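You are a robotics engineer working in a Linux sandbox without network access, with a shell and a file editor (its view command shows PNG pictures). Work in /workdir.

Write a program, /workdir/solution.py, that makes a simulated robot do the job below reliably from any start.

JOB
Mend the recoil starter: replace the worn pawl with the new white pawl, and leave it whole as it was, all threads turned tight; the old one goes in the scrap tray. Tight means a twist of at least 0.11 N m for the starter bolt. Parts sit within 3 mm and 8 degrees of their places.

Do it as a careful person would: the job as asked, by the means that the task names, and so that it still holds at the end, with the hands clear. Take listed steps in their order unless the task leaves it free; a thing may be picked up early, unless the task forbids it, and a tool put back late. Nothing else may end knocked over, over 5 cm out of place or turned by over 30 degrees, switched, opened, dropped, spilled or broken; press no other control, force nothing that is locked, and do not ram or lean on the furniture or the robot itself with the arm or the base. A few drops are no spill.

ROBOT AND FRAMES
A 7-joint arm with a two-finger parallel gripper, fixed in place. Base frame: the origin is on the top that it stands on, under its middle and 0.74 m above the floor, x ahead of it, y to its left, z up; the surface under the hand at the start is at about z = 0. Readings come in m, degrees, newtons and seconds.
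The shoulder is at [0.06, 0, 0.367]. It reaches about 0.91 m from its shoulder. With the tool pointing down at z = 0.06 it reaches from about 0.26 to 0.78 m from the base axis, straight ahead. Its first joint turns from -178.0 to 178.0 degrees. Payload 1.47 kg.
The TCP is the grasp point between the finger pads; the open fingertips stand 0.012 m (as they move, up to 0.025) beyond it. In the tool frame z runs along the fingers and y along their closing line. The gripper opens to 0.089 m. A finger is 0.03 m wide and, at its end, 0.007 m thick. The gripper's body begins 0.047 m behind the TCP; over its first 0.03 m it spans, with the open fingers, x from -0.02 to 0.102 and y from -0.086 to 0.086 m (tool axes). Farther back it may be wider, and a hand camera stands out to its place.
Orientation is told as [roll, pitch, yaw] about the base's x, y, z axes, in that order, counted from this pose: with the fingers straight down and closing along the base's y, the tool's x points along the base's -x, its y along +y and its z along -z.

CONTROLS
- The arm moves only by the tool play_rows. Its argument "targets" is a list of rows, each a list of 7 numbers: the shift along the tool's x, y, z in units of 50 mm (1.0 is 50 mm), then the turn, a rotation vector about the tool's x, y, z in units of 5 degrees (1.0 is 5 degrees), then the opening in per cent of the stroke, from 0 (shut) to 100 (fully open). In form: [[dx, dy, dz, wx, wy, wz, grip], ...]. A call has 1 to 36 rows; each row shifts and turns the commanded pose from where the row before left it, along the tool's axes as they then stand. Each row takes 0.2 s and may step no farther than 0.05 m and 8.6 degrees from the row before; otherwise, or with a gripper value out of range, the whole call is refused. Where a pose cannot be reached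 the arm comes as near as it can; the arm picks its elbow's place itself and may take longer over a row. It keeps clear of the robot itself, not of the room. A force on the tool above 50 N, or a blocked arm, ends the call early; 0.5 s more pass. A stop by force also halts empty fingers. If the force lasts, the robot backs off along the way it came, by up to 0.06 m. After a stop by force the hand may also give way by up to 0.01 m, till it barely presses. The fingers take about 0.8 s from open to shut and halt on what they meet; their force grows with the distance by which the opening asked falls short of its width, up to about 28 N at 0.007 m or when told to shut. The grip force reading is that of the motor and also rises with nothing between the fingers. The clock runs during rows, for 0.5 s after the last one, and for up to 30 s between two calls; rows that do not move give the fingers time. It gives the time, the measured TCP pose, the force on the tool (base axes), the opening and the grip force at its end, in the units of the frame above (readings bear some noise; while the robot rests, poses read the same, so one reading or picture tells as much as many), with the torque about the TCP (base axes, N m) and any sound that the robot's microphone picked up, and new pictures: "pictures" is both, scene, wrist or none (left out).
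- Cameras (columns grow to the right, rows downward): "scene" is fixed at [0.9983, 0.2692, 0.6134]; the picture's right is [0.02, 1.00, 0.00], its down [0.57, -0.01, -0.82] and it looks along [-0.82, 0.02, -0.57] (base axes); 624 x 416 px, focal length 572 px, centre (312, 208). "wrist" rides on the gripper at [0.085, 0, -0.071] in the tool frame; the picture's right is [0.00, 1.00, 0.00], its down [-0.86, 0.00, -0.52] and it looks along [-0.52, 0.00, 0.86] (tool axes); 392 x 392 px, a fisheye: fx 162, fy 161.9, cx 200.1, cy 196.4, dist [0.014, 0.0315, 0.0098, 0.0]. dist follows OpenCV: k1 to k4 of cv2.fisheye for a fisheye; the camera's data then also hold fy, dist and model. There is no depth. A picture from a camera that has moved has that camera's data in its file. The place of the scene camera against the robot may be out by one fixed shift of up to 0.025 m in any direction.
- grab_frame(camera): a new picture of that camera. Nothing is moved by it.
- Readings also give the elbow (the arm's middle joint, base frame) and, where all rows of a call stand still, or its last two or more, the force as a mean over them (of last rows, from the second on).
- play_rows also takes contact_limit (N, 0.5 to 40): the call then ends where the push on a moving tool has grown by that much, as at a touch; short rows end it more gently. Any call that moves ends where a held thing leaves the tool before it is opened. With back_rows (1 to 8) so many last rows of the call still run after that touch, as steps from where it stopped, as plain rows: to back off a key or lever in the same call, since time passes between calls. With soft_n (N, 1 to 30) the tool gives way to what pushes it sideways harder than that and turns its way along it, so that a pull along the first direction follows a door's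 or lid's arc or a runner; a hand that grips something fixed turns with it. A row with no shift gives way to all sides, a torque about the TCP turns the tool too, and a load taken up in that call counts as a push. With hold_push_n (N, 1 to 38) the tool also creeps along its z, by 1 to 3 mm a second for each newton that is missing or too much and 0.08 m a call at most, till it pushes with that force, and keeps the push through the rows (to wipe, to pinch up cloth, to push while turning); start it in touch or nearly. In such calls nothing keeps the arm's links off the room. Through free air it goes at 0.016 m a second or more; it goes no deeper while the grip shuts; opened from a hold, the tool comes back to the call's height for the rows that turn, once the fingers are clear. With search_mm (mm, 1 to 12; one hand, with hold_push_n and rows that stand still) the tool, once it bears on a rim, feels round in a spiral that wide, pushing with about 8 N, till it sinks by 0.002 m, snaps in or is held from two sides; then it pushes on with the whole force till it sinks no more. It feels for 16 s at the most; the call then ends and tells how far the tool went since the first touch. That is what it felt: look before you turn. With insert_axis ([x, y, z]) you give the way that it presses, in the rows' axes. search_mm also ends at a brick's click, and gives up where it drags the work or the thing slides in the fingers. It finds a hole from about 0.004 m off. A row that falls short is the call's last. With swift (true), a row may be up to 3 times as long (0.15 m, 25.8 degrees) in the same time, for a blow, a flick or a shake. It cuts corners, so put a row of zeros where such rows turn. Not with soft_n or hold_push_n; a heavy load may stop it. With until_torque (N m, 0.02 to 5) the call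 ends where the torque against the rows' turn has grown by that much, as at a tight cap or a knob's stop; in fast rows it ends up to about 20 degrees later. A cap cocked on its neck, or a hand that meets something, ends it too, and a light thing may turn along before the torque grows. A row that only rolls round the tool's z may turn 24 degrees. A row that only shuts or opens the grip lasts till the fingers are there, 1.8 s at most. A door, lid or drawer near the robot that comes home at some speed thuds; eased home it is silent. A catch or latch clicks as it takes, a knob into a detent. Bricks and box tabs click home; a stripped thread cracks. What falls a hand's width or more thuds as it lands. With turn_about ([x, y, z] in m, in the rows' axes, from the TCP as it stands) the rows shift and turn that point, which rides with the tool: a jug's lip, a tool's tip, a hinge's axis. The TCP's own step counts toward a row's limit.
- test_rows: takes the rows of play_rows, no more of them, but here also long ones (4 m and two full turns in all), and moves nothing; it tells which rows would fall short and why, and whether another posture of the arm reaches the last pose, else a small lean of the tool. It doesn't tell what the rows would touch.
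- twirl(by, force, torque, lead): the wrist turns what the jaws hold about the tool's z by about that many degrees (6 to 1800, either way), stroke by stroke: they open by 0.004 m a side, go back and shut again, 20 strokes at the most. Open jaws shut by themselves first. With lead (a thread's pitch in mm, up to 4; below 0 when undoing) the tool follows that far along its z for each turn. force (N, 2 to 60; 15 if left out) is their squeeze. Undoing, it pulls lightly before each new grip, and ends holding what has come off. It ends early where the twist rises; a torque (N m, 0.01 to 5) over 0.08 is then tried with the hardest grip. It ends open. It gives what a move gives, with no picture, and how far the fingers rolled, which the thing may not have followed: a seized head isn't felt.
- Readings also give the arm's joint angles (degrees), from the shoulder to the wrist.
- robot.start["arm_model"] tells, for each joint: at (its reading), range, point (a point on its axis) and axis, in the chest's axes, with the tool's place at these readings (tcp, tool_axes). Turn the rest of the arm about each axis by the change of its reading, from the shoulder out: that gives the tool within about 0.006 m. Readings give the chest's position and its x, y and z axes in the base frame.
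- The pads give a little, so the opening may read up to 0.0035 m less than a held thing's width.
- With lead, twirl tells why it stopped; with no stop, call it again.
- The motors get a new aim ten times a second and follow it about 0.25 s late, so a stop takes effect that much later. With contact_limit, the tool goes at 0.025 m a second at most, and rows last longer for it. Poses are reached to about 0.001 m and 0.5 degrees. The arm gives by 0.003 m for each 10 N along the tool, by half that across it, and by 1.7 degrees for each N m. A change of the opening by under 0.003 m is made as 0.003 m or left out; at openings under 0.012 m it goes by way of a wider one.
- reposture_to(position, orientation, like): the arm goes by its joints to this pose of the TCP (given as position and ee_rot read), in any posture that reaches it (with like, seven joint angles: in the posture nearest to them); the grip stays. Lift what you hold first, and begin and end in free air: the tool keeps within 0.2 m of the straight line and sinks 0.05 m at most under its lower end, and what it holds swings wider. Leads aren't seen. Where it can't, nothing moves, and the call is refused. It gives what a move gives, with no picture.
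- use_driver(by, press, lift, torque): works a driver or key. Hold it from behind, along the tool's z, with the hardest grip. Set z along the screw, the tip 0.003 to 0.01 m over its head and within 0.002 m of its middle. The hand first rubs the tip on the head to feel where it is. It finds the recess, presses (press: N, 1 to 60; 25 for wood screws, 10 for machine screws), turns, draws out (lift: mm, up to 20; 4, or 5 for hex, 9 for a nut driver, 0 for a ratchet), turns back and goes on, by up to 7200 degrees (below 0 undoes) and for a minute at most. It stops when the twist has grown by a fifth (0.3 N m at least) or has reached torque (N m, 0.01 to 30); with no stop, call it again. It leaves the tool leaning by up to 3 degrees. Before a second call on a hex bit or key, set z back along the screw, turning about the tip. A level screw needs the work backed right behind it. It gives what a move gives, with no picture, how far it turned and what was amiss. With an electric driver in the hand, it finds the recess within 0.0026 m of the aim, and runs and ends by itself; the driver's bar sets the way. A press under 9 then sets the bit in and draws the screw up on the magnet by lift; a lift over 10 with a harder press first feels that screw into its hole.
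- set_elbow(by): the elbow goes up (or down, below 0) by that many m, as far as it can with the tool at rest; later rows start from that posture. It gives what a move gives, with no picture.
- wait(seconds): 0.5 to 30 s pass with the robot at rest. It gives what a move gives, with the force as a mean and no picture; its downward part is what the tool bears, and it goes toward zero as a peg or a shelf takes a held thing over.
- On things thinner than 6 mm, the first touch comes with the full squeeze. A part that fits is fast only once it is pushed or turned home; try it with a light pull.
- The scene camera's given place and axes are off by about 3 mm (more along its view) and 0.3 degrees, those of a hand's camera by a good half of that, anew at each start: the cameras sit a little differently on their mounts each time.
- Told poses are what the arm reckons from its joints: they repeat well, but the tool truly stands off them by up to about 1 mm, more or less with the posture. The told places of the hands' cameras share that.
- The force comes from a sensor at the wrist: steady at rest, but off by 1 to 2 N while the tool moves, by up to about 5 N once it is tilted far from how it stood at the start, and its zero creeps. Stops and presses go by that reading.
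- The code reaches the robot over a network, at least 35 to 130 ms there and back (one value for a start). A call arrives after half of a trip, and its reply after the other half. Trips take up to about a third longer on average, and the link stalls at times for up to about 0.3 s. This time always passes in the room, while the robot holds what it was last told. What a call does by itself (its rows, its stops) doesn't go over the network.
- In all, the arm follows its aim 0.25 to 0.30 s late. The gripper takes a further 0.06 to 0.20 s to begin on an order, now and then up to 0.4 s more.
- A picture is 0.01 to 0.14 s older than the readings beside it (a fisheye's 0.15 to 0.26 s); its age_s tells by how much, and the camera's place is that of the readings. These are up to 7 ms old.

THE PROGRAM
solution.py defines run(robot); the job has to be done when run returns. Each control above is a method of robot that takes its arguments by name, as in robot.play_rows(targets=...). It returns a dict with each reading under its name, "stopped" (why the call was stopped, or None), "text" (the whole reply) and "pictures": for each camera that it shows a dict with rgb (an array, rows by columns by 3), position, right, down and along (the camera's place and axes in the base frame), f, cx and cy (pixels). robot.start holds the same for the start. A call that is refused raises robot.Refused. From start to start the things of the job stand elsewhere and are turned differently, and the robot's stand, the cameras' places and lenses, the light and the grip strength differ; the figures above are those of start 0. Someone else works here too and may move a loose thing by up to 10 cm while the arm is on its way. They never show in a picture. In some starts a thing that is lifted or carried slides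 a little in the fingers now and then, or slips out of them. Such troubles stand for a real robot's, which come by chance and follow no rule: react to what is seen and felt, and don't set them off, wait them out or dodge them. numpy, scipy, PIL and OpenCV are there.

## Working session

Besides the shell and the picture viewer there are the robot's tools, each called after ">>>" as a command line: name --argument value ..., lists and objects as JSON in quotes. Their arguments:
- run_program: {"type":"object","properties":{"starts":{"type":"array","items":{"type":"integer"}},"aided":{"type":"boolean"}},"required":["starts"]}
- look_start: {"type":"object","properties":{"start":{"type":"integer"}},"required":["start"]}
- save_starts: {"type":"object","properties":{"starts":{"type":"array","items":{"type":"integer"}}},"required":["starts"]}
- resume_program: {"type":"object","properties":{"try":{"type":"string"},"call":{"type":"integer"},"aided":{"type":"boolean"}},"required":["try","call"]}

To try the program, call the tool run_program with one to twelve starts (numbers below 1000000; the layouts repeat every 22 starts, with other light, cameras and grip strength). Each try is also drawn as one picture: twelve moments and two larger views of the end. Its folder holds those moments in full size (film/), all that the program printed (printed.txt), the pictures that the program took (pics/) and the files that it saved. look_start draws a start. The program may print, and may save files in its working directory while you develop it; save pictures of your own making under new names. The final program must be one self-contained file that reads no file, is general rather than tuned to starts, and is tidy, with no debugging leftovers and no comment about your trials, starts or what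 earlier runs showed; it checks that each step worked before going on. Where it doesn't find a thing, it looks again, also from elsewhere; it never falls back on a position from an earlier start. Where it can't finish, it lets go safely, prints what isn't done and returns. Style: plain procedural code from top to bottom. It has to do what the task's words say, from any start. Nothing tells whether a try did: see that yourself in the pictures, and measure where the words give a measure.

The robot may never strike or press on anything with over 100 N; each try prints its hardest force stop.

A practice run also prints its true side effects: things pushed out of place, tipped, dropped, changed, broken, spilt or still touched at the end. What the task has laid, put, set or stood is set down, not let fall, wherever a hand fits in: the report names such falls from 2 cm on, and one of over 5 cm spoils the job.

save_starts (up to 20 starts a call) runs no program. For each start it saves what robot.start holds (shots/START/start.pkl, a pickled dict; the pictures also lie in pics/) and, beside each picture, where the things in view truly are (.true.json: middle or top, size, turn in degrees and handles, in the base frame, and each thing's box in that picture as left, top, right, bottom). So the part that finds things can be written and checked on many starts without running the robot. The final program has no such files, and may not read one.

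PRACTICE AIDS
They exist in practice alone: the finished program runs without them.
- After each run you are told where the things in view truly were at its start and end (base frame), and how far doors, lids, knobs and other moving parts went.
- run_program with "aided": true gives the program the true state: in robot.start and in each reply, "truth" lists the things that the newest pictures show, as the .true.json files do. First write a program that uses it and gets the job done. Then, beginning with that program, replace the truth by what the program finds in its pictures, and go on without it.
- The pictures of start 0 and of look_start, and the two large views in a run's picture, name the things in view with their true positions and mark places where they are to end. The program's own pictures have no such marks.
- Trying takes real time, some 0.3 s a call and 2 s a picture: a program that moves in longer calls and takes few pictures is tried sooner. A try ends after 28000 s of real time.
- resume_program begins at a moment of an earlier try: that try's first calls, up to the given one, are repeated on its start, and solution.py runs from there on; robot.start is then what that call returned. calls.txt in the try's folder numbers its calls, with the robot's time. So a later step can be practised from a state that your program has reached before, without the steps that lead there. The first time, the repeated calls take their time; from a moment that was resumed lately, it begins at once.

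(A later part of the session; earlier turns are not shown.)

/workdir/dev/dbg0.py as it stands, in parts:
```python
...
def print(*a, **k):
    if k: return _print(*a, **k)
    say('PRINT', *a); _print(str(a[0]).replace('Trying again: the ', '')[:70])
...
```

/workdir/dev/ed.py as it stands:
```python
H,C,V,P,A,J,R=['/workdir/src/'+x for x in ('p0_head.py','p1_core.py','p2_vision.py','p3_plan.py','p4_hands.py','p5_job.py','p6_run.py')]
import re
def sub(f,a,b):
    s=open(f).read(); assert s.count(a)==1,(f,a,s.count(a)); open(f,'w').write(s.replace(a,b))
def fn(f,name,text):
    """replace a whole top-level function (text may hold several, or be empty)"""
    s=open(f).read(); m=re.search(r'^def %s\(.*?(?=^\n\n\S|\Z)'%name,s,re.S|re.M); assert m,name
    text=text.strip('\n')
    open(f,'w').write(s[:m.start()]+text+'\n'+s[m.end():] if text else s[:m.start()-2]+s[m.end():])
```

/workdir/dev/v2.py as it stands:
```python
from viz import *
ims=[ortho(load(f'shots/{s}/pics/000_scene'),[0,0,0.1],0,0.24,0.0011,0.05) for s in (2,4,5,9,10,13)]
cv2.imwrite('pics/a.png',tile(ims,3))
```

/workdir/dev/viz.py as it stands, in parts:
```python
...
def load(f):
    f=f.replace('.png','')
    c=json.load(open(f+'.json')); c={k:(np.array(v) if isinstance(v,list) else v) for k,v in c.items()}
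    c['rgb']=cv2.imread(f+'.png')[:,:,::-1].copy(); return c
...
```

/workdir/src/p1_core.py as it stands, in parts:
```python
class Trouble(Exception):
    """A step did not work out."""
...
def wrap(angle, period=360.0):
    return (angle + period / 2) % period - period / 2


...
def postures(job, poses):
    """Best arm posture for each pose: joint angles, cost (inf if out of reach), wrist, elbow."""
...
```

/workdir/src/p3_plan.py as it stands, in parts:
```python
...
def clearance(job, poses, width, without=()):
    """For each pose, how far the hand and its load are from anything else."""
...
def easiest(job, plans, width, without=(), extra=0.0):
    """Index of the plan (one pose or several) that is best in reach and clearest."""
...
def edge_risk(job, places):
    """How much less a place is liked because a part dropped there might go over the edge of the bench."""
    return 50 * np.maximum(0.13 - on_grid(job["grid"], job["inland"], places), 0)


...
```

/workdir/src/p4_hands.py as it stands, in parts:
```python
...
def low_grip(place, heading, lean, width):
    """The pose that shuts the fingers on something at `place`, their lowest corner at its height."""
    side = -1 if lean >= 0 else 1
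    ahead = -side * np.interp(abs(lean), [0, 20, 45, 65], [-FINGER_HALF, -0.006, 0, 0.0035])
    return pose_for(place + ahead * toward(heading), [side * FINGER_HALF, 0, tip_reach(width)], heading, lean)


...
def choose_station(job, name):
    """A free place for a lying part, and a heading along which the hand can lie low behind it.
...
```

>>> run_program --starts '[57,1003,1025,1047,1069,1037,1059,1035]' --aided true

```text
start 57: the program ran to its end; ended at 673 s after 318 calls; force stops 0; side effects: none; picture: runs/055_start57/film.png
truly, at the start (base frame, m): recoil starter middle [0.329, -0.409, 0.031], turned 43.0 degrees; white pawl middle [0.2, 0.092, 0.011], turned 18.0 degrees; guide plate middle [0.323, -0.414, 0.051], turned 43.0 degrees; brake washer middle [0.323, -0.414, 0.059], turned 43.0 degrees; starter bolt middle [0.323, -0.414, 0.057], turned 43.0 degrees; worn pawl middle [0.336, -0.386, 0.032], turned 43.0 degrees; scrap top [0.231, -0.138, 0.004], turned 163.0 degrees; scrap tray middle [0.231, -0.138, 0.015], turned 163.0 degrees; pawl block middle [0.256, 0.066, 0.008], turned 124.0 degrees
truly, at the end (base frame, m): recoil starter middle [0.331, -0.408, 0.031], turned 43.0 degrees; white pawl middle [0.311, -0.442, 0.032], turned -137.0 degrees; guide plate middle [0.324, -0.414, 0.051], turned 42.0 degrees; brake washer middle [0.325, -0.414, 0.059], turned 42.0 degrees; starter bolt middle [0.325, -0.414, 0.057], turned 145.0 degrees; worn pawl middle [0.227, -0.134, 0.011], turned 52.0 degrees; scrap top [0.231, -0.138, 0.004], turned 163.0 degrees; starter leaflet middle [0.022, -0.407, 0.133], turned 92.0 degrees; scrap tray middle [0.231, -0.138, 0.015], turned 163.0 degrees; length of timber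 middle [0.168, -0.747, 0.019], turned -169.0 degrees
The bolt is tightened to 0.17 N m.
The starter is mended.

start 1003: the program ran to its end; ended at 665 s after 309 calls; force stops 0; side effects: none; picture: runs/055_start1003/film.png
truly, at the start (base frame, m): recoil starter middle [0.329, -0.409, 0.031], turned 43.0 degrees; white pawl middle [0.2, 0.092, 0.011], turned 18.0 degrees; guide plate middle [0.323, -0.414, 0.051], turned 43.0 degrees; brake washer middle [0.323, -0.414, 0.059], turned 43.0 degrees; starter bolt middle [0.323, -0.414, 0.057], turned 43.0 degrees; worn pawl middle [0.336, -0.386, 0.032], turned 43.0 degrees; scrap top [0.231, -0.138, 0.004], turned 163.0 degrees; scrap tray middle [0.231, -0.138, 0.015], turned 163.0 degrees; starter leaflet middle [0.022, -0.407, 0.133], turned 92.0 degrees
truly, at the end (base frame, m): recoil starter middle [0.328, -0.409, 0.031], turned 41.0 degrees; white pawl middle [0.308, -0.443, 0.032], turned -140.0 degrees; white pawl middle [0.337, -0.387, 0.032], turned 41.0 degrees; guide plate middle [0.322, -0.415, 0.051], turned 40.0 degrees; brake washer middle [0.322, -0.415, 0.059], turned 40.0 degrees; starter bolt middle [0.322, -0.415, 0.057], turned 144.0 degrees; worn pawl middle [0.223, -0.14, 0.01], turned 134.0 degrees; scrap top [0.231, -0.138, 0.004], turned 163.0 degrees; starter leaflet middle [0.022, -0.407, 0.133], turned 92.0 degrees; scrap tray middle [0.231, -0.138, 0.015], turned 163.0 degrees; length of timber middle [0.168, -0.747, 0.019], turned -169.0 degrees
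The bolt is tightened to 0.16 N m.
The starter is mended.

start 1025: the program ran to its end; ended at 728 s after 334 calls; force stops 0; side effects: none; picture: runs/055_start1025/film.png
truly, at the start (base frame, m): recoil starter middle [0.329, -0.409, 0.031], turned 43.0 degrees; white pawl middle [0.31, -0.443, 0.032], turned -137.0 degrees; white pawl middle [0.2, 0.092, 0.011], turned 18.0 degrees; guide plate middle [0.323, -0.414, 0.051], turned 43.0 degrees; brake washer middle [0.323, -0.414, 0.059], turned 43.0 degrees; starter bolt middle [0.323, -0.414, 0.057], turned 43.0 degrees; scrap top [0.231, -0.138, 0.004], turned 163.0 degrees; starter leaflet middle [0.022, -0.407, 0.133], turned 92.0 degrees; length of timber middle [0.168, -0.747, 0.019], turned -169.0 degrees
truly, at the end (base frame, m): recoil starter middle [0.33, -0.41, 0.031], turned 42.0 degrees; white pawl middle [0.31, -0.443, 0.032], turned -138.0 degrees; guide plate middle [0.324, -0.416, 0.051], turned 42.0 degrees; brake washer middle [0.324, -0.416, 0.059], turned 41.0 degrees; starter bolt middle [0.324, -0.415, 0.057], turned 146.0 degrees; worn pawl middle [0.228, -0.134, 0.011], turned 51.0 degrees; scrap top [0.231, -0.138, 0.004], turned 163.0 degrees; starter leaflet middle [0.022, -0.407, 0.133], turned 92.0 degrees; scrap tray middle [0.231, -0.138, 0.015], turned 163.0 degrees; length of timber middle [0.168, -0.747, 0.019], turned -169.0 degrees
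washer is not in the fingers
The bolt is tightened to 0.16 N m.
The starter is mended.

start 1047: the program ran to its end; ended at 1129 s after 518 calls; force stops 0; side effects: none; picture: runs/055_start1047/film.png
truly, at the start (base frame, m): recoil starter middle [0.329, -0.409, 0.031], turned 43.0 degrees; white pawl middle [0.2, 0.092, 0.011], turned 18.0 degrees; guide plate middle [0.323, -0.415, 0.051], turned 43.0 degrees; brake washer middle [0.323, -0.415, 0.059], turned 43.0 degrees; starter bolt middle [0.323, -0.415, 0.057], turned 43.0 degrees; worn pawl middle [0.336, -0.386, 0.032], turned 43.0 degrees; scrap top [0.231, -0.138, 0.004], turned 163.0 degrees; scrap tray middle [0.231, -0.138, 0.015], turned 163.0 degrees; pawl block middle [0.256, 0.066, 0.008], turned 124.0 degrees
truly, at the end (base frame, m): recoil starter middle [0.331, -0.411, 0.031], turned 40.0 degrees; white pawl middle [0.31, -0.444, 0.032], turned -140.0 degrees; guide plate middle [0.325, -0.416, 0.051], turned 41.0 degrees; brake washer middle [0.325, -0.416, 0.059], turned 47.0 degrees; starter bolt middle [0.325, -0.416, 0.057], turned 126.0 degrees; worn pawl middle [0.225, -0.144, 0.01], turned 121.0 degrees; scrap top [0.231, -0.138, 0.004], turned 163.0 degrees; starter leaflet middle [0.022, -0.407, 0.133], turned 92.0 degrees; scrap tray middle [0.231, -0.138, 0.015], turned 163.0 degrees; length of timber middle [0.168, -0.747, 0.019], turned -169.0 degrees
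bolt slipped from the fingers
bolt does not go into its place
bolt slipped from the fingers
bolt slipped from the fingers
washer slipped from the fingers
The bolt is tightened to 0.17 N m.
The starter is mended.

start 1069: the program ran to its end; ended at 716 s after 345 calls; force stops 0; side effects: none; picture: runs/055_start1069/film.png
truly, at the start (base frame, m): recoil starter middle [0.329, -0.409, 0.031], turned 43.0 degrees; white pawl middle [0.31, -0.443, 0.032], turned -137.0 degrees; white pawl middle [0.2, 0.092, 0.011], turned 18.0 degrees; guide plate middle [0.323, -0.414, 0.051], turned 43.0 degrees; brake washer middle [0.323, -0.414, 0.059], turned 43.0 degrees; starter bolt middle [0.323, -0.414, 0.057], turned 43.0 degrees; scrap top [0.231, -0.138, 0.004], turned 163.0 degrees; scrap tray middle [0.231, -0.138, 0.015], turned 163.0 degrees
truly, at the end (base frame, m): recoil starter middle [0.329, -0.409, 0.031], turned 41.0 degrees; white pawl middle [0.309, -0.442, 0.032], turned -139.0 degrees; guide plate middle [0.323, -0.415, 0.051], turned 40.0 degrees; brake washer middle [0.323, -0.415, 0.059], turned 40.0 degrees; starter bolt middle [0.323, -0.415, 0.057], turned 145.0 degrees; worn pawl middle [0.225, -0.137, 0.01], turned 132.0 degrees; scrap top [0.231, -0.138, 0.004], turned 163.0 degrees; starter leaflet middle [0.022, -0.407, 0.133], turned 92.0 degrees; scrap tray middle [0.231, -0.138, 0.015], turned 163.0 degrees; length of timber middle [0.168, -0.747, 0.019], turned -169.0 degrees
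The bolt is tightened to 0.16 N m.
The starter is mended.

start 1037: the program ran to its end; ended at 656 s after 302 calls; force stops 0; side effects: none; picture: runs/055_start1037/film.png
truly, at the start (base frame, m): recoil starter middle [0.409, 0.254, 0.031], turned 164.0 degrees; white pawl middle [0.37, 0.124, 0.011], turned 69.0 degrees; guide plate middle [0.417, 0.251, 0.051], turned 164.0 degrees; brake washer middle [0.417, 0.251, 0.059], turned 164.0 degrees; starter bolt middle [0.417, 0.251, 0.057], turned 164.0 degrees; worn pawl middle [0.386, 0.248, 0.032], turned 164.0 degrees; scrap top [0.182, 0.207, 0.004], turned 88.0 degrees; scrap tray middle [0.182, 0.207, 0.015], turned 88.0 degrees; pawl block middle [0.077, 0.26, 0.008], turned 177.0 degrees
truly, at the end (base frame, m): recoil starter middle [0.41, 0.256, 0.031], turned 163.0 degrees; white pawl middle [0.449, 0.256, 0.032], turned -19.0 degrees; guide plate middle [0.418, 0.253, 0.051], turned 163.0 degrees; brake washer middle [0.417, 0.253, 0.059], turned 163.0 degrees; starter bolt middle [0.418, 0.253, 0.057], turned -63.0 degrees; scrap tray middle [0.182, 0.207, 0.015], turned 88.0 degrees; pawl block middle [0.078, 0.26, 0.008], turned 176.0 degrees; starter leaflet middle [0.382, -0.142, 0.133], turned 162.0 degrees
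The bolt is tightened to 0.21 N m.
The starter is mended.

start 1059: the program ran to its end; ended at 696 s after 342 calls; force stops 0; side effects: none; picture: runs/055_start1059/film.png
truly, at the start (base frame, m): recoil starter middle [0.409, 0.254, 0.031], turned 164.0 degrees; white pawl middle [0.37, 0.124, 0.011], turned 69.0 degrees; guide plate middle [0.417, 0.251, 0.051], turned 164.0 degrees; brake washer middle [0.417, 0.251, 0.059], turned 164.0 degrees; starter bolt middle [0.417, 0.251, 0.057], turned 164.0 degrees; worn pawl middle [0.386, 0.248, 0.032], turned 164.0 degrees; scrap top [0.182, 0.207, 0.004], turned 88.0 degrees; scrap tray middle [0.182, 0.207, 0.015], turned 88.0 degrees; pawl block middle [0.077, 0.26, 0.008], turned 177.0 degrees
truly, at the end (base frame, m): recoil starter middle [0.409, 0.253, 0.031], turned 163.0 degrees; white pawl middle [0.448, 0.254, 0.032], turned -16.0 degrees; guide plate middle [0.417, 0.251, 0.051], turned 163.0 degrees; brake washer middle [0.417, 0.251, 0.059], turned 163.0 degrees; starter bolt middle [0.417, 0.251, 0.057], turned -62.0 degrees; worn pawl middle [0.183, 0.197, 0.01], turned -156.0 degrees; scrap top [0.182, 0.207, 0.004], turned 88.0 degrees; scrap tray middle [0.182, 0.207, 0.015], turned 88.0 degrees; pawl block middle [0.077, 0.26, 0.008], turned 177.0 degrees; starter leaflet middle [0.39, -0.128, 0.133], turned 160.0 degrees
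plate is not in the fingers
The bolt is tightened to 0.20 N m.
The starter is mended.

start 1035: the program ran to its end; ended at 783 s after 382 calls; force stops 0; side effects: none; picture: runs/055_start1035/film.png
truly, at the start (base frame, m): recoil starter middle [0.483, 0.21, 0.031], turned 112.0 degrees; white pawl middle [0.283, 0.196, 0.011], turned 94.0 degrees; guide plate middle [0.486, 0.203, 0.051], turned 112.0 degrees; brake washer middle [0.486, 0.203, 0.059], turned 112.0 degrees; starter bolt middle [0.486, 0.203, 0.057], turned 112.0 degrees; worn pawl middle [0.464, 0.225, 0.032], turned 112.0 degrees; scrap top [0.211, 0.287, 0.004], turned -28.0 degrees; scrap tray middle [0.211, 0.287, 0.015], turned -28.0 degrees; pawl block middle [0.079, 0.278, 0.008], turned 177.0 degrees
truly, at the end (base frame, m): recoil starter middle [0.483, 0.213, 0.031], turned 111.0 degrees; white pawl middle [0.507, 0.182, 0.032], turned -70.0 degrees; guide plate middle [0.486, 0.206, 0.051], turned 111.0 degrees; brake washer middle [0.486, 0.206, 0.059], turned 111.0 degrees; starter bolt middle [0.486, 0.206, 0.057], turned -132.0 degrees; worn pawl middle [0.21, 0.289, 0.011], turned -131.0 degrees; scrap top [0.211, 0.287, 0.004], turned -28.0 degrees; starter leaflet middle [0.471, -0.056, 0.133], turned 175.0 degrees; scrap tray middle [0.211, 0.287, 0.015], turned -28.0 degrees; length of timber middle [0.765, -0.053, 0.019], turned -96.0 degrees; pawl block middle [0.079, 0.278, 0.008], turned 178.0 degrees
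plate slipped from the fingers
The bolt is tightened to 0.16 N m.
The starter is mended.
```

```bash
cd /workdir; cat dev/qs2.py | head -30; python3 - <<'E'
import json,glob
last=None
for f in sorted(glob.glob('/workdir/runs/055_start1037/pics/*.true.json')):
    j=json.load(open(f))
    for t in j['things']:
        if 'leaflet' in t['name']:
            v=(t['centre'],t['yaw'],t['tilt'])
            if v!=last: print(f[-22:],j['time_s'],v,t['size'],t['foot_top_z'])
            last=v
E
ls runs/055_start1037/pics | head -5
```

```text
import re, sys, glob
for f in sorted(glob.glob('runs/%s_*/log.txt' % sys.argv[1])):
    out = []; q = None; step = ''
    for l in open(f):
        m = re.search(r' q \[([-\d, ]+)\]', l)
        if m: q = eval(m.group(1))
        if l.startswith('STEP'): step = ' '.join(l.split()[1:-2])
        m = re.match(r'#(\d+) (fit_in|come_down|take|nip_up|bear_down) ', l)
        if m and q and abs(q[2]) > 50:
            s = '%s/%s(%d,%d)' % (step[:8] + step[-3:], m.group(2)[:4], q[1], q[2])
            if not out or out[-1].split('/')[0] != s.split('/')[0]: out.append(s)
    print(f.split('/')[1][4:], *out)
000_scene.json
000_scene.png
000_wrist.json
000_wrist.png
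002_scene.json
```

View /workdir/runs/055_start1037/film.png

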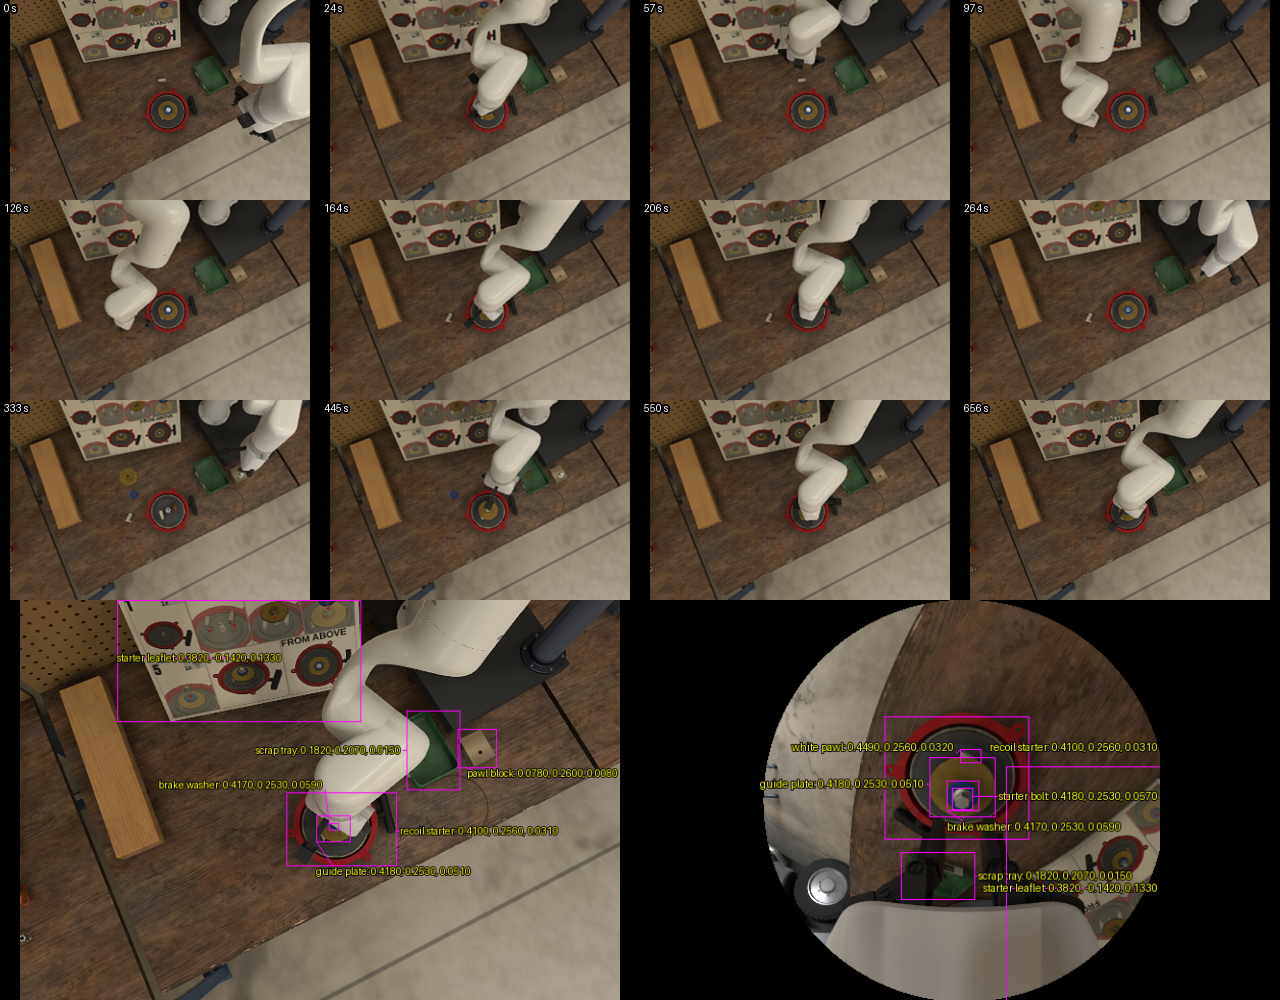

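```bash
cd /workdir && ./lq 055_start1037 "STEP lay_pawl_ready" 3 26 1 160; ls runs/055_start1037/*.pkl | head -3; ls runs/055_start1037/pics | grep png | head -20 | tr '\n' ' '; grep -n "def leaning_board" -A32 src/p2*.py; grep -n "def leaflet_face" -A32 src/p2*.py
```

```text
#25 recognise block . [0.302 0.238 0. ] 0.5500
 = recognise [0.0785 0.2595 0. 176.6675 0. ]
 T recoil starter [0.409 0.254 0.031] 164.0 0 [0.0 0.061]
STEP lay_pawl_ready call 25
#25 find pawl None
 #28 play 57.9 [0.3508 0.0822 0.1003] [-130.6 0. ] F [0.2 0.3 0.1] w 0.0888 q [22 2 -6 163 1 15 146] 
 #29 play[8] 58.8 [0.351 0.0824 0.0992] [-130.6 0. ] F [0.1 0.3 0.0] w 0.0888 q [22 2 -6 163 2 14 145] 
#30 recognise pawl . [0.296 0.018 0.006 75. 0. ] 0.1400
 #31 play 61.6 [0.4241 0.1929 0.0993] [-128. -0.] F [-0.1 0.1 -0.1] w 0.0888 q [30 16 -2 141 1 23 155] 
 #32 play[8] 62.4 [0.424 0.1929 0.0993] [-128. -0.] F [-0.1 0.0 -0.1] w 0.0888 q [30 16 -2 141 1 23 155] 
#33 recognise pawl . [0.372 0.126 0.006 60. 0. ] 0.1400
 = recognise [0.3709 0.1247 0.006 250.0446 180. ]
 = find [0.3709 0.1247 0.006 250.0446 180. ]
#33 choose_station pawl
 #34 set_opening 64.9 [0.4241 0.1929 0.0992] [-128. -0.] F [0.0 0.0 -0.2] w 0.024 q [30 16 -2 141 1 23 155] 
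 #36 play 74.2 [0.3672 0.1261 0.0991] [160.1 -0. ] F [0.1 0.2 -0.1] w 0.024 q [-38 13 54 156 -32 20 -115] 
 #37 play[8] 77.5 [0.3666 0.1266 0.0596] [160. 0.] F [0.2 0.3 0.2] w 0.024 q [-23 22 35 152 -52 16 -100] 
#37 take pawl [0.3709 0.1247 0.006 250.0446 180. ] [0.3672 0.1261 0.0251 520.0446 0. ] 0.0120
 #38 play[3] 83.1 [0.3669 0.1266 0.0255] [160. 0.] F [0.1 0.2 0.1] w 0.024 q [-14 29 24 148 -65 12 -88] stopped in row 25
 #39 play 84.0 [0.3669 0.1265 0.0264] [160. 0.] F [0.1 0.1 0.0] w 0.024 q [-14 29 24 148 -65 13 -88] 
#39 shut_on pawl [0.3709 0.1247 0.0064 250.0446 180. ] 0.0120
 #40 set_opening 85.2 [0.3669 0.1265 0.0263] [160. 0.] F [0.2 0.2 -0.2] w 0.0124 q [-14 29 24 148 -65 13 -88] 
 #41 play[5] 86.5 [0.3676 0.1265 0.0414] [160. 0.] F [0.2 0.1 -0.3] w 0.0124 q [-18 26 28 150 -59 14 -94] 
#41 set_down [0.5696 0.1926 0.0259 395.5809 0. ]
 #42 play 91.3 [0.5692 0.1935 0.0657] [35.6 -0. ] F [0.3 0.3 -0.2] w 0.0124 q [7 40 14 109 -16 33 -4] 
 #43 play[8] 93.4 [0.5694 0.1931 0.0457] [35.6 0. ] F [0.5 -0.1 0.1] w 0.0124 q [8 42 13 109 -17 31 -4] 
 #44 play[3] 96.9 [0.5696 0.1935 0.0266] [35.6 0. ] F [0.0 -0.1 0.6] w 0.0124 q [9 45 12 108 -18 29 -3] stopped in row 15
#44 let_go
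 #45 set_opening 98.2 [0.5696 0.1935 0.0265] [35.6 0. ] F [-0.1 0.2 0.1] w 0.024 q [9 45 12 108 -18 29 -3] 
 #46 play 99.5 [0.5692 0.1932 0.0512] [35.6 0. ] F [-0.2 -0.1 0.1] w 0.024 q [8 42 13 109 -17 31 -3] 
runs/055_start1037/job_0.pkl
runs/055_start1037/job_125.pkl
runs/055_start1037/job_136.pkl
000_scene.png 000_wrist.png 002_scene.png 003_wrist.png 006_wrist.png 008_wrist.png 010_wrist.png 013_wrist.png 015_wrist.png 017_wrist.png 020_wrist.png 024_wrist.png 026_wrist.png 030_wrist.png 031_scene.png 036_wrist.png 040_wrist.png 060_wrist.png 078_wrist.png 082_wrist.png 358:def leaning_board(face, back, grid, bare):
359-    """The leaflet, filled in from the points on its face: its points, and the upright plane through its foot."""
360-    across, slope = np.cross(UP, back), UP + np.tan(np.radians(LEAFLET_LEAN)) * back
361-    foot = face.mean(0) - face[:, 2].mean() * slope
362-    steps = np.arange(-0.45, 0.451, 0.01)
363-    covered = ndimage.label(on_grid(grid, bare, foot + 0.015 * back + steps[:, None] * across) == 0)[0]
364-    steps = steps[covered == covered[len(steps) // 2]]
365-    board = [foot + step * across + z * slope for step in steps for z in np.arange(0, 0.28, 0.025)]
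366-    return np.array(board), np.r_[back, -back @ foot]
367-
368-
369-def on_grid(grid, values, places):
370-    cells = (np.atleast_2d(places)[..., :2] - grid[0, 0, :2]) / (grid[0, 1, 0] - grid[0, 0, 0])
371-    return ndimage.map_coordinates(np.float32(values), [cells[..., 1], cells[..., 0]], order=0)
372-
373-
374-def guesses(pictures, name, pose, fallen):
375-    """The poses that a mark may stand for.  A fallen part may lie in more ways."""
376-    if name == "starter":
377-        return [np.r_[pose[:3], starter_turn(pictures, pose), 0]]
378-    if name == "bolt":
379-        lying = [pose + np.r_[0.006 * toward(heading) - 0.005 * fallen * UP, heading, 85] for heading in range(0, 360, 30)]
380-        return lying + [pose] * fallen
381-    if "pawl" in name:
382-        turns = [(flip, roll) for flip in (0, 180) for roll in (0, 90, 180, 270)]
383-    elif name in FACETS:
384-        turns = [(0, 0)] + [(heading, 20) for heading in range(0, 360, 60)] * fallen
385-    else:
386-        turns = [(flip, 0) for flip in range(0, ALIKE[name], 90)]
387-    return [pose + [0, 0, 0, heading, roll] for heading, roll in turns]
388-
389-
390-def best_fit(pictures, name, found, fallen=False):
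348:def leaflet_face(points, starter):
349-    """Those of the high points that lie on the leaflet, not on the wall behind it, and the way it leans."""
350-    points = points[np.linalg.norm(points[:, :2] - starter[:2], axis=1) > RIM_OUTER]
351-    back, wall = on_plane(points, 0)
352-    if wall.sum() > 15 and points[wall, 2].std() > 0.025:
353-        points = points[abs((points - points[wall].mean(0)) @ back) > 0.015]
354-    back, face = on_plane(points, LEAFLET_LEAN)
355-    return points[face], back
356-
357-
358-def leaning_board(face, back, grid, bare):
359-    """The leaflet, filled in from the points on its face: its points, and the upright plane through its foot."""
360-    across, slope = np.cross(UP, back), UP + np.tan(np.radians(LEAFLET_LEAN)) * back
361-    foot = face.mean(0) - face[:, 2].mean() * slope
362-    steps = np.arange(-0.45, 0.451, 0.01)
363-    covered = ndimage.label(on_grid(grid, bare, foot + 0.015 * back + steps[:, None] * across) == 0)[0]
364-    steps = steps[covered == covered[len(steps) // 2]]
365-    board = [foot + step * across + z * slope for step in steps for z in np.arange(0, 0.28, 0.025)]
366-    return np.array(board), np.r_[back, -back @ foot]
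367-
368-
369-def on_grid(grid, values, places):
370-    cells = (np.atleast_2d(places)[..., :2] - grid[0, 0, :2]) / (grid[0, 1, 0] - grid[0, 0, 0])
371-    return ndimage.map_coordinates(np.float32(values), [cells[..., 1], cells[..., 0]], order=0)
372-
373-
374-def guesses(pictures, name, pose, fallen):
375-    """The poses that a mark may stand for.  A fallen part may lie in more ways."""
376-    if name == "starter":
377-        return [np.r_[pose[:3], starter_turn(pictures, pose), 0]]
378-    if name == "bolt":
379-        lying = [pose + np.r_[0.006 * toward(heading) - 0.005 * fallen * UP, heading, 85] for heading in range(0, 360, 30)]
380-        return lying + [pose] * fallen
```

```bash
cd /workdir && python3 - <<'E'
import cv2,glob,numpy as np
fs=sorted(glob.glob('runs/055_start1037/film/*.png'))
ref=cv2.imread(fs[0],0); T=ref[60:125,125:200]
for f in fs:
    im=cv2.imread(f,0); r=cv2.matchTemplate(im[30:160,90:240],T,cv2.TM_CCOEFF_NORMED); _,v,_,l=cv2.minMaxLoc(r)
    print(f[-12:],round(v,2),l[0]-35,l[1]-30)
E
./lq 055_start1037 "STEP lay_pawl_ready" -26 60 1 150
```

```text
lm/00_0s.png 1.0 0 0
m/01_24s.png 0.98 0 0
m/02_57s.png 0.98 0 0
m/03_97s.png 0.97 0 0
/04_126s.png 0.96 2 -5
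/05_164s.png 0.97 2 -5
/06_206s.png 0.97 2 -5
/07_264s.png 0.97 2 -5
/08_333s.png 0.97 2 -5
/09_445s.png 0.97 2 -5
/10_550s.png 0.97 2 -5
/11_656s.png 0.97 2 -5./lq: line 4: n--26>0?n--26:1: arithmetic syntax error in expression (error token is "26>0?n--26:1")
```

```bash
cd /workdir && ./lq 055_start1037 "#46 play" 0 28 1 150
```

```text
 #46 play 99.5 [0.5692 0.1932 0.0512] [35.6 0. ] F [-0.2 -0.1 0.1] w 0.024 q [8 42 13 109 -17 31 -3] 
#46 find pawl 125.9446
 #47 play 103.8 [0.6155 0.1223 0.0988] [125.7 -0. ] F [0.3 0.3 -0.3] w 0.024 q [-15 43 31 103 -31 43 -93] 
#48 recognise pawl . [0.566 0.1909 0.0067 125.9446 179.7998] 0.1400
 = recognise [0.5662 0.1914 0.006 127.952 180. ]
 = find [0.5662 0.1914 0.006 127.952 180. ]
 #49 set_opening 105.5 [0.6155 0.1222 0.0988] [125.7 -0. ] F [0.2 0.3 -0.4] w 0.048 q [-15 43 31 103 -31 43 -93] 
 #50 play 108.6 [0.5736 0.1818 0.099] [127.9 65. ] F [0.0 0.2 0.0] w 0.048 q [-28 80 49 66 2 86 -123] 
 #51 play[8] 112.1 [0.573 0.1824 0.0584] [128. 65.] F [0.0 0.5 -0.3] w 0.048 q [-25 85 48 61 1 86 -125] 
#52 take pawl [0.5662 0.1914 0.006 127.952 180. ] [0.5738 0.1817 0.0239 127.952 65. ] 0.0360
 #53 play[3] 119.5 [0.5735 0.1819 0.0235] [128. 65.] F [0.0 0.0 0.2] w 0.048 q [-10 82 19 53 28 91 -138] stopped in row 27
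 #54 play 120.4 [0.5738 0.1815 0.0246] [128. 65.] F [0.1 0.1 -0.3] w 0.048 q [-10 82 19 54 28 91 -138] 
#54 shut_on pawl [0.5662 0.1914 0.0062 127.952 180. ] 0.0360
 #55 set_opening 121.6 [0.5734 0.1817 0.0253] [128. 65.] F [0.3 0.0 0.0] w 0.036 q [-10 82 19 54 28 91 -138] 
 #56 play[5] 122.9 [0.573 0.1816 0.0392] [128. 65.] F [-0.3 0.4 -0.2] w 0.036 q [-10 79 20 57 28 91 -138] 
#56 set_down [0.5589 0.2 0.027 125.5809 0. ]
 #57 play 126.4 [0.5587 0.2001 0.0466] [125.6 0. ] F [0.4 0.2 -0.2] w 0.036 q [26 40 -4 111 5 29 -108] 
 #58 play[3] 130.1 [0.5591 0.2005 0.0269] [125.6 0. ] F [0.1 0.2 0.5] w 0.036 q [26 43 -4 110 5 27 -108] stopped in row 16
#58 let_go
 #59 set_opening 131.3 [0.5591 0.2005 0.0269] [125.6 0. ] F [0.2 0.1 0.2] w 0.0475 q [26 43 -4 110 5 27 -108] 
 #60 play 132.6 [0.5585 0.1997 0.0518] [125.6 0. ] F [0.2 0.3 -0.1] w 0.0475 q [26 40 -4 111 5 30 -107] 
#60 find pawl 125.7957
 #61 play 135.3 [0.6158 0.1215 0.0992] [125.6 0. ] F [0.2 0.5 0.1] w 0.0475 q [16 38 -4 104 4 39 -116] 
#62 recognise pawl . [0.5662 0.1906 0.0079 125.7957 114.9997] 0.1400
 = recognise [0.5644 0.1932 0.006 124.376 90. ]
 = find [0.5644 0.1932 0.006 124.376 90. ]
 T recoil starter [0.409 0.254 0.031] 164.0 0 [0.0 0.061]
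 T white pawl [0.561 0.197 0.006] -146.0 90 [0.0 0.012]
STEP stand_bolt call 62
```

```bash
cd /workdir && cat > dev/elb.py <<'E'
import re,sys,glob,pickle,json,numpy as np
from scipy.spatial.transform import Rotation as Ro
sys.path.insert(0,'/workdir/dev')
m=pickle.load(open('shots/0/start.pkl','rb'))['arm_model']
def chain(q):
    P=np.array(m['point'],float); A=np.array(m['axis'],float)
    for j in range(7):
        R=Ro.from_rotvec(A[j]*(q[j]-m['at'][j]),degrees=True)
        P[j+1:]=P[j]+R.apply(P[j+1:]-P[j]) if j<6 else P[j+1:]
        if j<6: A[j+1:]=R.apply(A[j+1:])
    return P+[0,0,.367],A
LEAF={}
for f in glob.glob('shots/*/pics/*.true.json'):
    for t in json.load(open(f))['things']:
        if 'leaflet' in t['name']: LEAF[int(f.split('/')[1])%22]=t
if __name__=='__main__':
  for f in sorted(sum([glob.glob('runs/%s_*/log.txt'%r) for r in sys.argv[1:]],[])):
    d=f[:-7]; js=sorted(glob.glob(d+'job_*.pkl'),key=lambda s:int(s.split('_')[-1][:-4]))
    if len(js)<2: continue
    job=pickle.load(open(js[1],'rb')); B=job['fixed']; B=B[(abs(B[:,0])>.14)|(B[:,1]>.22)|(B[:,1]<-.14)]
    best=[]
    for l in open(f):
        k=re.search(r'(#\d+) .* q \[([-\d, ]+)\]',l)
        if not k: continue
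        q=eval(k.group(2)); P,A=chain(q)
        e=np.linalg.norm(B-P[3],axis=1).min()
        h=min(np.linalg.norm(B-P[3]-s*A[3],axis=1).min() for s in (-.07,.07))
        fo=min(np.linalg.norm(B-(P[3]*(1-t)+P[5]*t),axis=1).min() for t in (.3,.5,.7,1))
        best.append((round(h,3),round(e,3),round(fo,3),k.group(1),q))
    b=min(best); c=min(best,key=lambda b:b[2])
    if b[0]<.15 or c[2]<.13: print(d[5:-1],int(d.split('start')[1][:-1])%22,'housing',*b,'| fore',*c[2:])
E
python3 dev/elb.py 037 043 046 054 055; python3 -c "
import sys; sys.path.insert(0,'dev')
from elb import *
print(np.round(chain([-25,85,48,61,1,86,-125]),3).tolist()); print(LEAF[3])"
```

```text
037_start28 6 housing 0.301 0.353 0.128 #158 (77, 64, -12, 69, 14, 49, -7) | fore 0.123 #209 (76, 63, -9, 71, 11, 47, -6)
037_start35 13 housing 0.131 0.199 0.224 #40 (-105, 69, 75, 133, -84, 80, 1) | fore 0.19 #189 (-67, 53, -10, 91, 12, 38, -7)
037_start41 19 housing 0.312 0.356 0.128 #136 (-14, 44, -13, 109, 19, 29, -13) | fore 0.128 #136 (-14, 44, -13, 109, 19, 29, -13)
037_start43 21 housing 0.269 0.315 0.093 #187 (-8, 49, -20, 101, 27, 34, -17) | fore 0.087 #140 (-9, 49, -18, 102, 25, 34, -16)
043_start47 3 housing 0.043 0.112 0.131 #60 (-28, 84, 52, 72, 4, 70, -119) | fore 0.131 #60 (-28, 84, 52, 72, 4, 70, -119)
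046_start63 19 housing 0.307 0.35 0.115 #138 (-14, 45, -11, 106, 16, 30, -11) | fore 0.115 #138 (-14, 45, -11, 106, 16, 30, -11)
046_start65 21 housing 0.282 0.324 0.078 #193 (-11, 49, -14, 100, 19, 34, -12) | fore 0.078 #193 (-11, 49, -14, 100, 19, 34, -12)
054_start1053 19 housing 0.294 0.361 0.34 #1 (-102, -50, 66, 124, 45, 84, 128) | fore 0.106 #153 (-13, 46, -12, 105, 16, 31, -11)
055_start1037 3 housing 0.047 0.117 0.135 #51 (-25, 85, 48, 61, 1, 86, -125) | fore 0.135 #51 (-25, 85, 48, 61, 1, 86, -125)
[[[0.06, 0.0, 0.367], [0.06, 0.0, 0.367], [0.325, -0.123, 0.393], [0.344, -0.089, 0.358], [0.651, -0.018, 0.203], [0.651, -0.018, 0.203], [0.658, 0.076, 0.123]], [[0.0, 0.0, 1.0], [0.423, 0.906, 0.0], [0.903, -0.421, 0.087], [0.224, 0.634, 0.74], [0.759, 0.364, -0.541], [0.235, 0.622, 0.747], [-0.553, 0.717, -0.423]]]
{'name': 'starter leaflet', 'centre': [0.39, -0.128, 0.133], 'size': [0.42, 0.193, 0.265], 'yaw': 160.0, 'tilt': 0, 'foot_top_z': [0.0, 0.265], 'box': [102, 21, 325, 194]}
```

```bash
cd /workdir && cat src/p*.py > /tmp/old_sol.py && python3 - <<'E'
exec(open('/workdir/dev/ed.py').read())
fn(P,'easiest','''def easiest(job, plans, width, without=(), extra=0.0):
    """Index of the plan (one pose or several) that is best in reach and clearest.  The elbow needs room to wander."""
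    plans = np.array(plans).reshape(len(plans), -1, 5)
    _, cost, wrists, elbows = postures(job, plans.reshape(-1, 5))
    cost = cost.reshape(plans.shape[:2]).sum(1) + extra
    best, least = None, np.inf
    for index in np.argsort(cost):
        if cost[index] >= least:
            break
        wrist, elbow = (np.linalg.norm(joints.reshape(len(plans), -1, 1, 3)[index] - job["fixed"], axis=-1).min()
                        for joints in (wrists, elbows))
        gap = min(clearance(job, plans[index], np.broadcast_to(width, len(plans))[index], without).min(), wrist - 0.08)
        total = (cost[index] + 6 * max(1 - gap / 0.012, 0) ** 2 + 8000 * max(0.0015 - gap, 0)
                 + 20 * max(0.14 - wrist, 0) + 60 * max(0.27 - elbow, 0))
        if total < least:
            best, least = index, total
    if best is None:
        raise Trouble("a place is out of reach")
    return best
''')
E
cat src/p*.py > /tmp/new_sol.py; cat > dev/stn.py <<'E'
import sys,glob,pickle,numpy as np,copy,time
sys.path.insert(0,'/tmp')
import old_sol as O, new_sol as N
np.set_printoptions(precision=3,suppress=True,linewidth=200)
seen={}
for d in sorted(sum([glob.glob('runs/%s_*/'%r) for r in ('037','043','046','054','055')],[])):
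    n=int(d.split('start')[1][:-1]); L=n%22
    if seen.get(L,0)>=(9 if L in(3,13) else 1): continue
    seen[L]=seen.get(L,0)+1
    js=sorted(glob.glob(d+'job_*.pkl'),key=lambda s:int(s.split('_')[-1][:-4]))
    job=pickle.load(open(js[1],'rb')); out=[]
    job['things']['pawl']=np.array([2,2,0,0,0.])
    for M in (O,N):
        job['stations']=[]; t=time.process_time(); M.choose_station(job,'pawl'); t=time.process_time()-t
        p,h=job['stations'][-1]; g=M.low_grip(p,h,65,.036); q,c,w,e=M.postures(job,g)
        out.append('%s %4.0f c%.1f el %.2f wr %.2f edge %.1f'%(p[:2],M.wrap(h),c[0],np.linalg.norm(job['fixed']-e,axis=1).min(),np.linalg.norm(job['fixed']-w,axis=1).min(),M.edge_risk(job,p)[0]))
    print(L,n,out[0],'->',out[1] if out[0]!=out[1] else 'same','%.1fs'%t)
E
python3 dev/stn.py | sort -n
```

```text
0 44 [0.41 0.33]  118 c0.8 el 0.43 wr 0.36 edge 0.0 -> same 0.3s
1 45 [0.358 0.336]  -57 c0.6 el 0.21 wr 0.30 edge 1.9 -> [0.622 0.336]  -44 c0.5 el 0.30 wr 0.39 edge 2.4 0.6s
2 1036 [0.492 0.106]  119 c0.6 el 0.40 wr 0.43 edge 0.1 -> same 0.5s
3 1015 [0.674 0.226]  -55 c0.6 el 0.32 wr 0.41 edge 0.0 -> same 0.3s
3 1037 [0.566 0.19 ]  126 c0.4 el 0.18 wr 0.18 edge 0.0 -> [0.662 0.142]  -62 c0.6 el 0.34 wr 0.40 edge 0.0 0.2s
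3 1059 [0.688 0.186]  -59 c0.5 el 0.32 wr 0.42 edge 0.0 -> same 0.2s
3 47 [0.588 0.236]  114 c0.5 el 0.21 wr 0.20 edge 0.0 -> [0.636 0.212]  -70 c0.5 el 0.29 wr 0.43 edge 0.0 0.4s
4 48 [0.426 0.3  ]  144 c0.5 el 0.40 wr 0.45 edge 0.0 -> same 0.2s
5 49 [0.418 0.33 ]  148 c0.5 el 0.39 wr 0.45 edge 0.0 -> same 0.2s
6 28 [0.506 0.366]  129 c0.5 el 0.37 wr 0.48 edge 2.2 -> same 0.5s
7 51 [0.19  0.406] -168 c0.5 el 0.33 wr 0.23 edge 0.0 -> same 0.5s
8 52 [0.452 0.312]  144 c0.4 el 0.38 wr 0.47 edge 1.1 -> same 0.3s
9 31 [-0.016 -0.438]    5 c0.6 el 0.34 wr 0.32 edge 0.1 -> same 0.1s
10 32 [ 0.286 -0.422]   43 c0.5 el 0.37 wr 0.42 edge 0.0 -> same 0.3s
11 1001 [0.426 0.236]  168 c0.5 el 0.36 wr 0.23 edge 0.0 -> same 0.5s
12 56 [ 0.474 -0.018]  103 c0.6 el 0.41 wr 0.38 edge 0.9 -> same 0.3s
13 1003 [ 0.372 -0.22 ] -155 c0.6 el 0.42 wr 0.42 edge 0.0 -> same 0.4s
13 1025 [ 0.334 -0.252] -148 c0.7 el 0.43 wr 0.37 edge 0.0 -> same 0.4s
13 1047 [ 0.38  -0.244] -127 c0.8 el 0.43 wr 0.36 edge 0.0 -> same 0.4s
13 1069 [ 0.346 -0.236] -160 c0.6 el 0.42 wr 0.41 edge 0.0 -> same 0.4s
13 35 [ 0.366 -0.226] -156 c0.6 el 0.42 wr 0.42 edge 0.0 -> same 0.4s
13 57 [ 0.342 -0.246] -146 c0.7 el 0.43 wr 0.37 edge 0.0 -> same 0.6s
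13 57 [ 0.37  -0.222] -156 c0.6 el 0.42 wr 0.42 edge 0.0 -> same 0.5s
14 58 [0.52 0.1 ]  117 c0.5 el 0.39 wr 0.46 edge 0.0 -> same 0.4s
15 37 [ 0.682 -0.01 ]   74 c0.6 el 0.37 wr 0.46 edge 0.0 -> same 0.6s
16 38 [ 0.348 -0.332]   71 c0.5 el 0.36 wr 0.42 edge 0.3 -> same 0.6s
17 61 [0.43  0.056]  114 c0.7 el 0.42 wr 0.36 edge 0.0 -> same 0.4s
18 62 [0.506 0.128]  136 c0.5 el 0.37 wr 0.50 edge 1.1 -> same 0.7s
19 41 [ 0.198 -0.256]   43 c0.8 el 0.39 wr 0.26 edge 0.2 -> same 0.3s
20 64 [0.516 0.104]  118 c0.5 el 0.39 wr 0.45 edge 0.0 -> same 0.5s
21 43 [ 0.384 -0.468]   35 c0.5 el 0.35 wr 0.43 edge 1.3 -> same 0.4s
```

```bash
cd /workdir && grep -n "PRINT\|STEP\| H bolt\|T starter bolt\|= spot_fallen\|shut_on bolt\|fit_in" runs/055_start1047/log.txt | sed 's/  */ /g' | cut -c1-150 | head -70
```

```text
1:STEP survey call 0
23:STEP lay_pawl_ready call 28
74:STEP stand_bolt call 60
134:#114 shut_on bolt [ 0.3231 -0.414 0.0756 102.887 0. ] 0.0140
139:PRINT Trying again: the bolt slipped from the fingers
151: T starter bolt [0.389, 0.017, 0.008] 136.0 72 [-0.009, 0.025]
152: = spot_fallen ([ 0.3905 0.0115 0.0121 98.2662 69.338 ], 0.5955)
157: T starter bolt [0.389, 0.017, 0.008] 136.0 72 [-0.009, 0.025]
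158: = spot_fallen ([ 0.3909 0.0115 0.0092 97.969 69.7976], 0.6269)
167:#139 shut_on bolt [ 0.3909 0.0115 0.0102 97.969 71. ] 0.0140
172: H bolt [ 0.2647 0.0715 0.063 3.4668 -0.2003] [([0.265, 0.073, 0.057], 17.0, 5)]
174:#143 fit_in [ 0.2716 0.073 0.0685 3.3493 -6.2001] 0.0110
247:PRINT Trying again: the bolt does not go into its place
266: T starter bolt [0.474, -0.415, 0.011] -30.0 101 [-0.006, 0.029]
267: = spot_fallen ([ 0.479 -0.4136 0.0096 218.0445 101.6631], 0.5908)
276:#235 shut_on bolt [ 0.479 -0.4136 0.0096 218.0445 101.6631] 0.0140
292: T starter bolt [0.377, -0.176, 0.008] -69.0 72 [-0.011, 0.027]
293: = spot_fallen ([ 0.3823 -0.1729 0.0071 222.2693 71.9751], 0.5683)
302:#256 shut_on bolt [ 0.3823 -0.1729 0.0101 222.2693 71. ] 0.0140
307:PRINT Trying again: the bolt slipped from the fingers
320: T starter bolt [0.339, 0.03, 0.012] 55.0 107 [-0.007, 0.03]
321: = spot_fallen ([ 0.3372 0.0336 0.0099 315.4799 104.4401], 0.7018)
330:#275 shut_on bolt [ 0.3372 0.0336 0.0099 315.4799 104.4401] 0.0140
335:PRINT Trying again: the bolt slipped from the fingers
348: T starter bolt [0.38, -0.117, 0.012] 62.0 108 [-0.003, 0.027]
349: = spot_fallen ([ 0.3834 -0.1129 0.0093 243.1855 102.2483], 0.6553)
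358:#293 shut_on bolt [ 0.3834 -0.1129 0.0093 243.1855 102.2483] 0.0140
374: T starter bolt [0.377, -0.106, 0.008] -94.0 72 [-0.009, 0.025]
375: = spot_fallen ([ 0.3814 -0.1028 0.0091 231.9865 70.4925], 0.7022)
384:#313 shut_on bolt [ 0.3814 -0.1028 0.0102 231.9865 71. ] 0.0140
389: H bolt [ 0.2657 0.0722 0.0633 3.5795 -0.1 ] [([0.266, 0.072, 0.057], 19.0, 1)]
391:#317 fit_in [ 0.2711 0.0731 0.0689 3.5231 -6.1992] 0.0110
398: T starter bolt [0.266, 0.072, 0.057] 19.0 1 [0.04, 0.075]
399:STEP take_off washer call 321
412:PRINT Trying again: the washer slipped from the fingers
424: = spot_fallen ([ 0.2299 -0.5092 0.0022 177.5722 2.9979], 0.8962)
434:STEP take_off plate call 340
454:STEP tell_worn call 351
460:STEP scrap_pawl call 355
495:STEP fit_pawl call 375
516:#388 fit_in [ 0.3504 -0.3732 0.0656 402.6068 -25. ] 0.0057
532:STEP put_back plate call 396
548:#405 fit_in [ 0.3232 -0.4142 0.0916 -47.4643 0. ] 0.0170
562:STEP put_back washer call 413
578:#423 fit_in [ 0.3229 -0.4135 0.0869 -77.4339 0. ] 0.0040
592:STEP insert_bolt call 431
603:#438 shut_on bolt [ 0.2662 0.0734 0.027 363.5692 0. ] 0.0140
608: H bolt [ 0.3224 -0.4146 0.0988 92.3692 -0.2232] [([0.322, -0.414, 0.094], 134.0, 1)]
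610:#442 fit_in [ 0.3236 -0.4147 0.1141 62.444 0. ] 0.0130
617: T starter bolt [0.322, -0.414, 0.094] 134.0 1 [0.077, 0.111]
618:STEP tighten_bolt call 446
702:PRINT The bolt is tightened to 0.17 N m.
704:STEP free_hand call 517
708:PRINT The starter is mended.
```

```bash
cd /workdir; cat src/p*.py > solution.py && ./ck | sed -n '1p;$p' && cp solution.py keep/v2.py
```

```text
unused []
smoke ok
```

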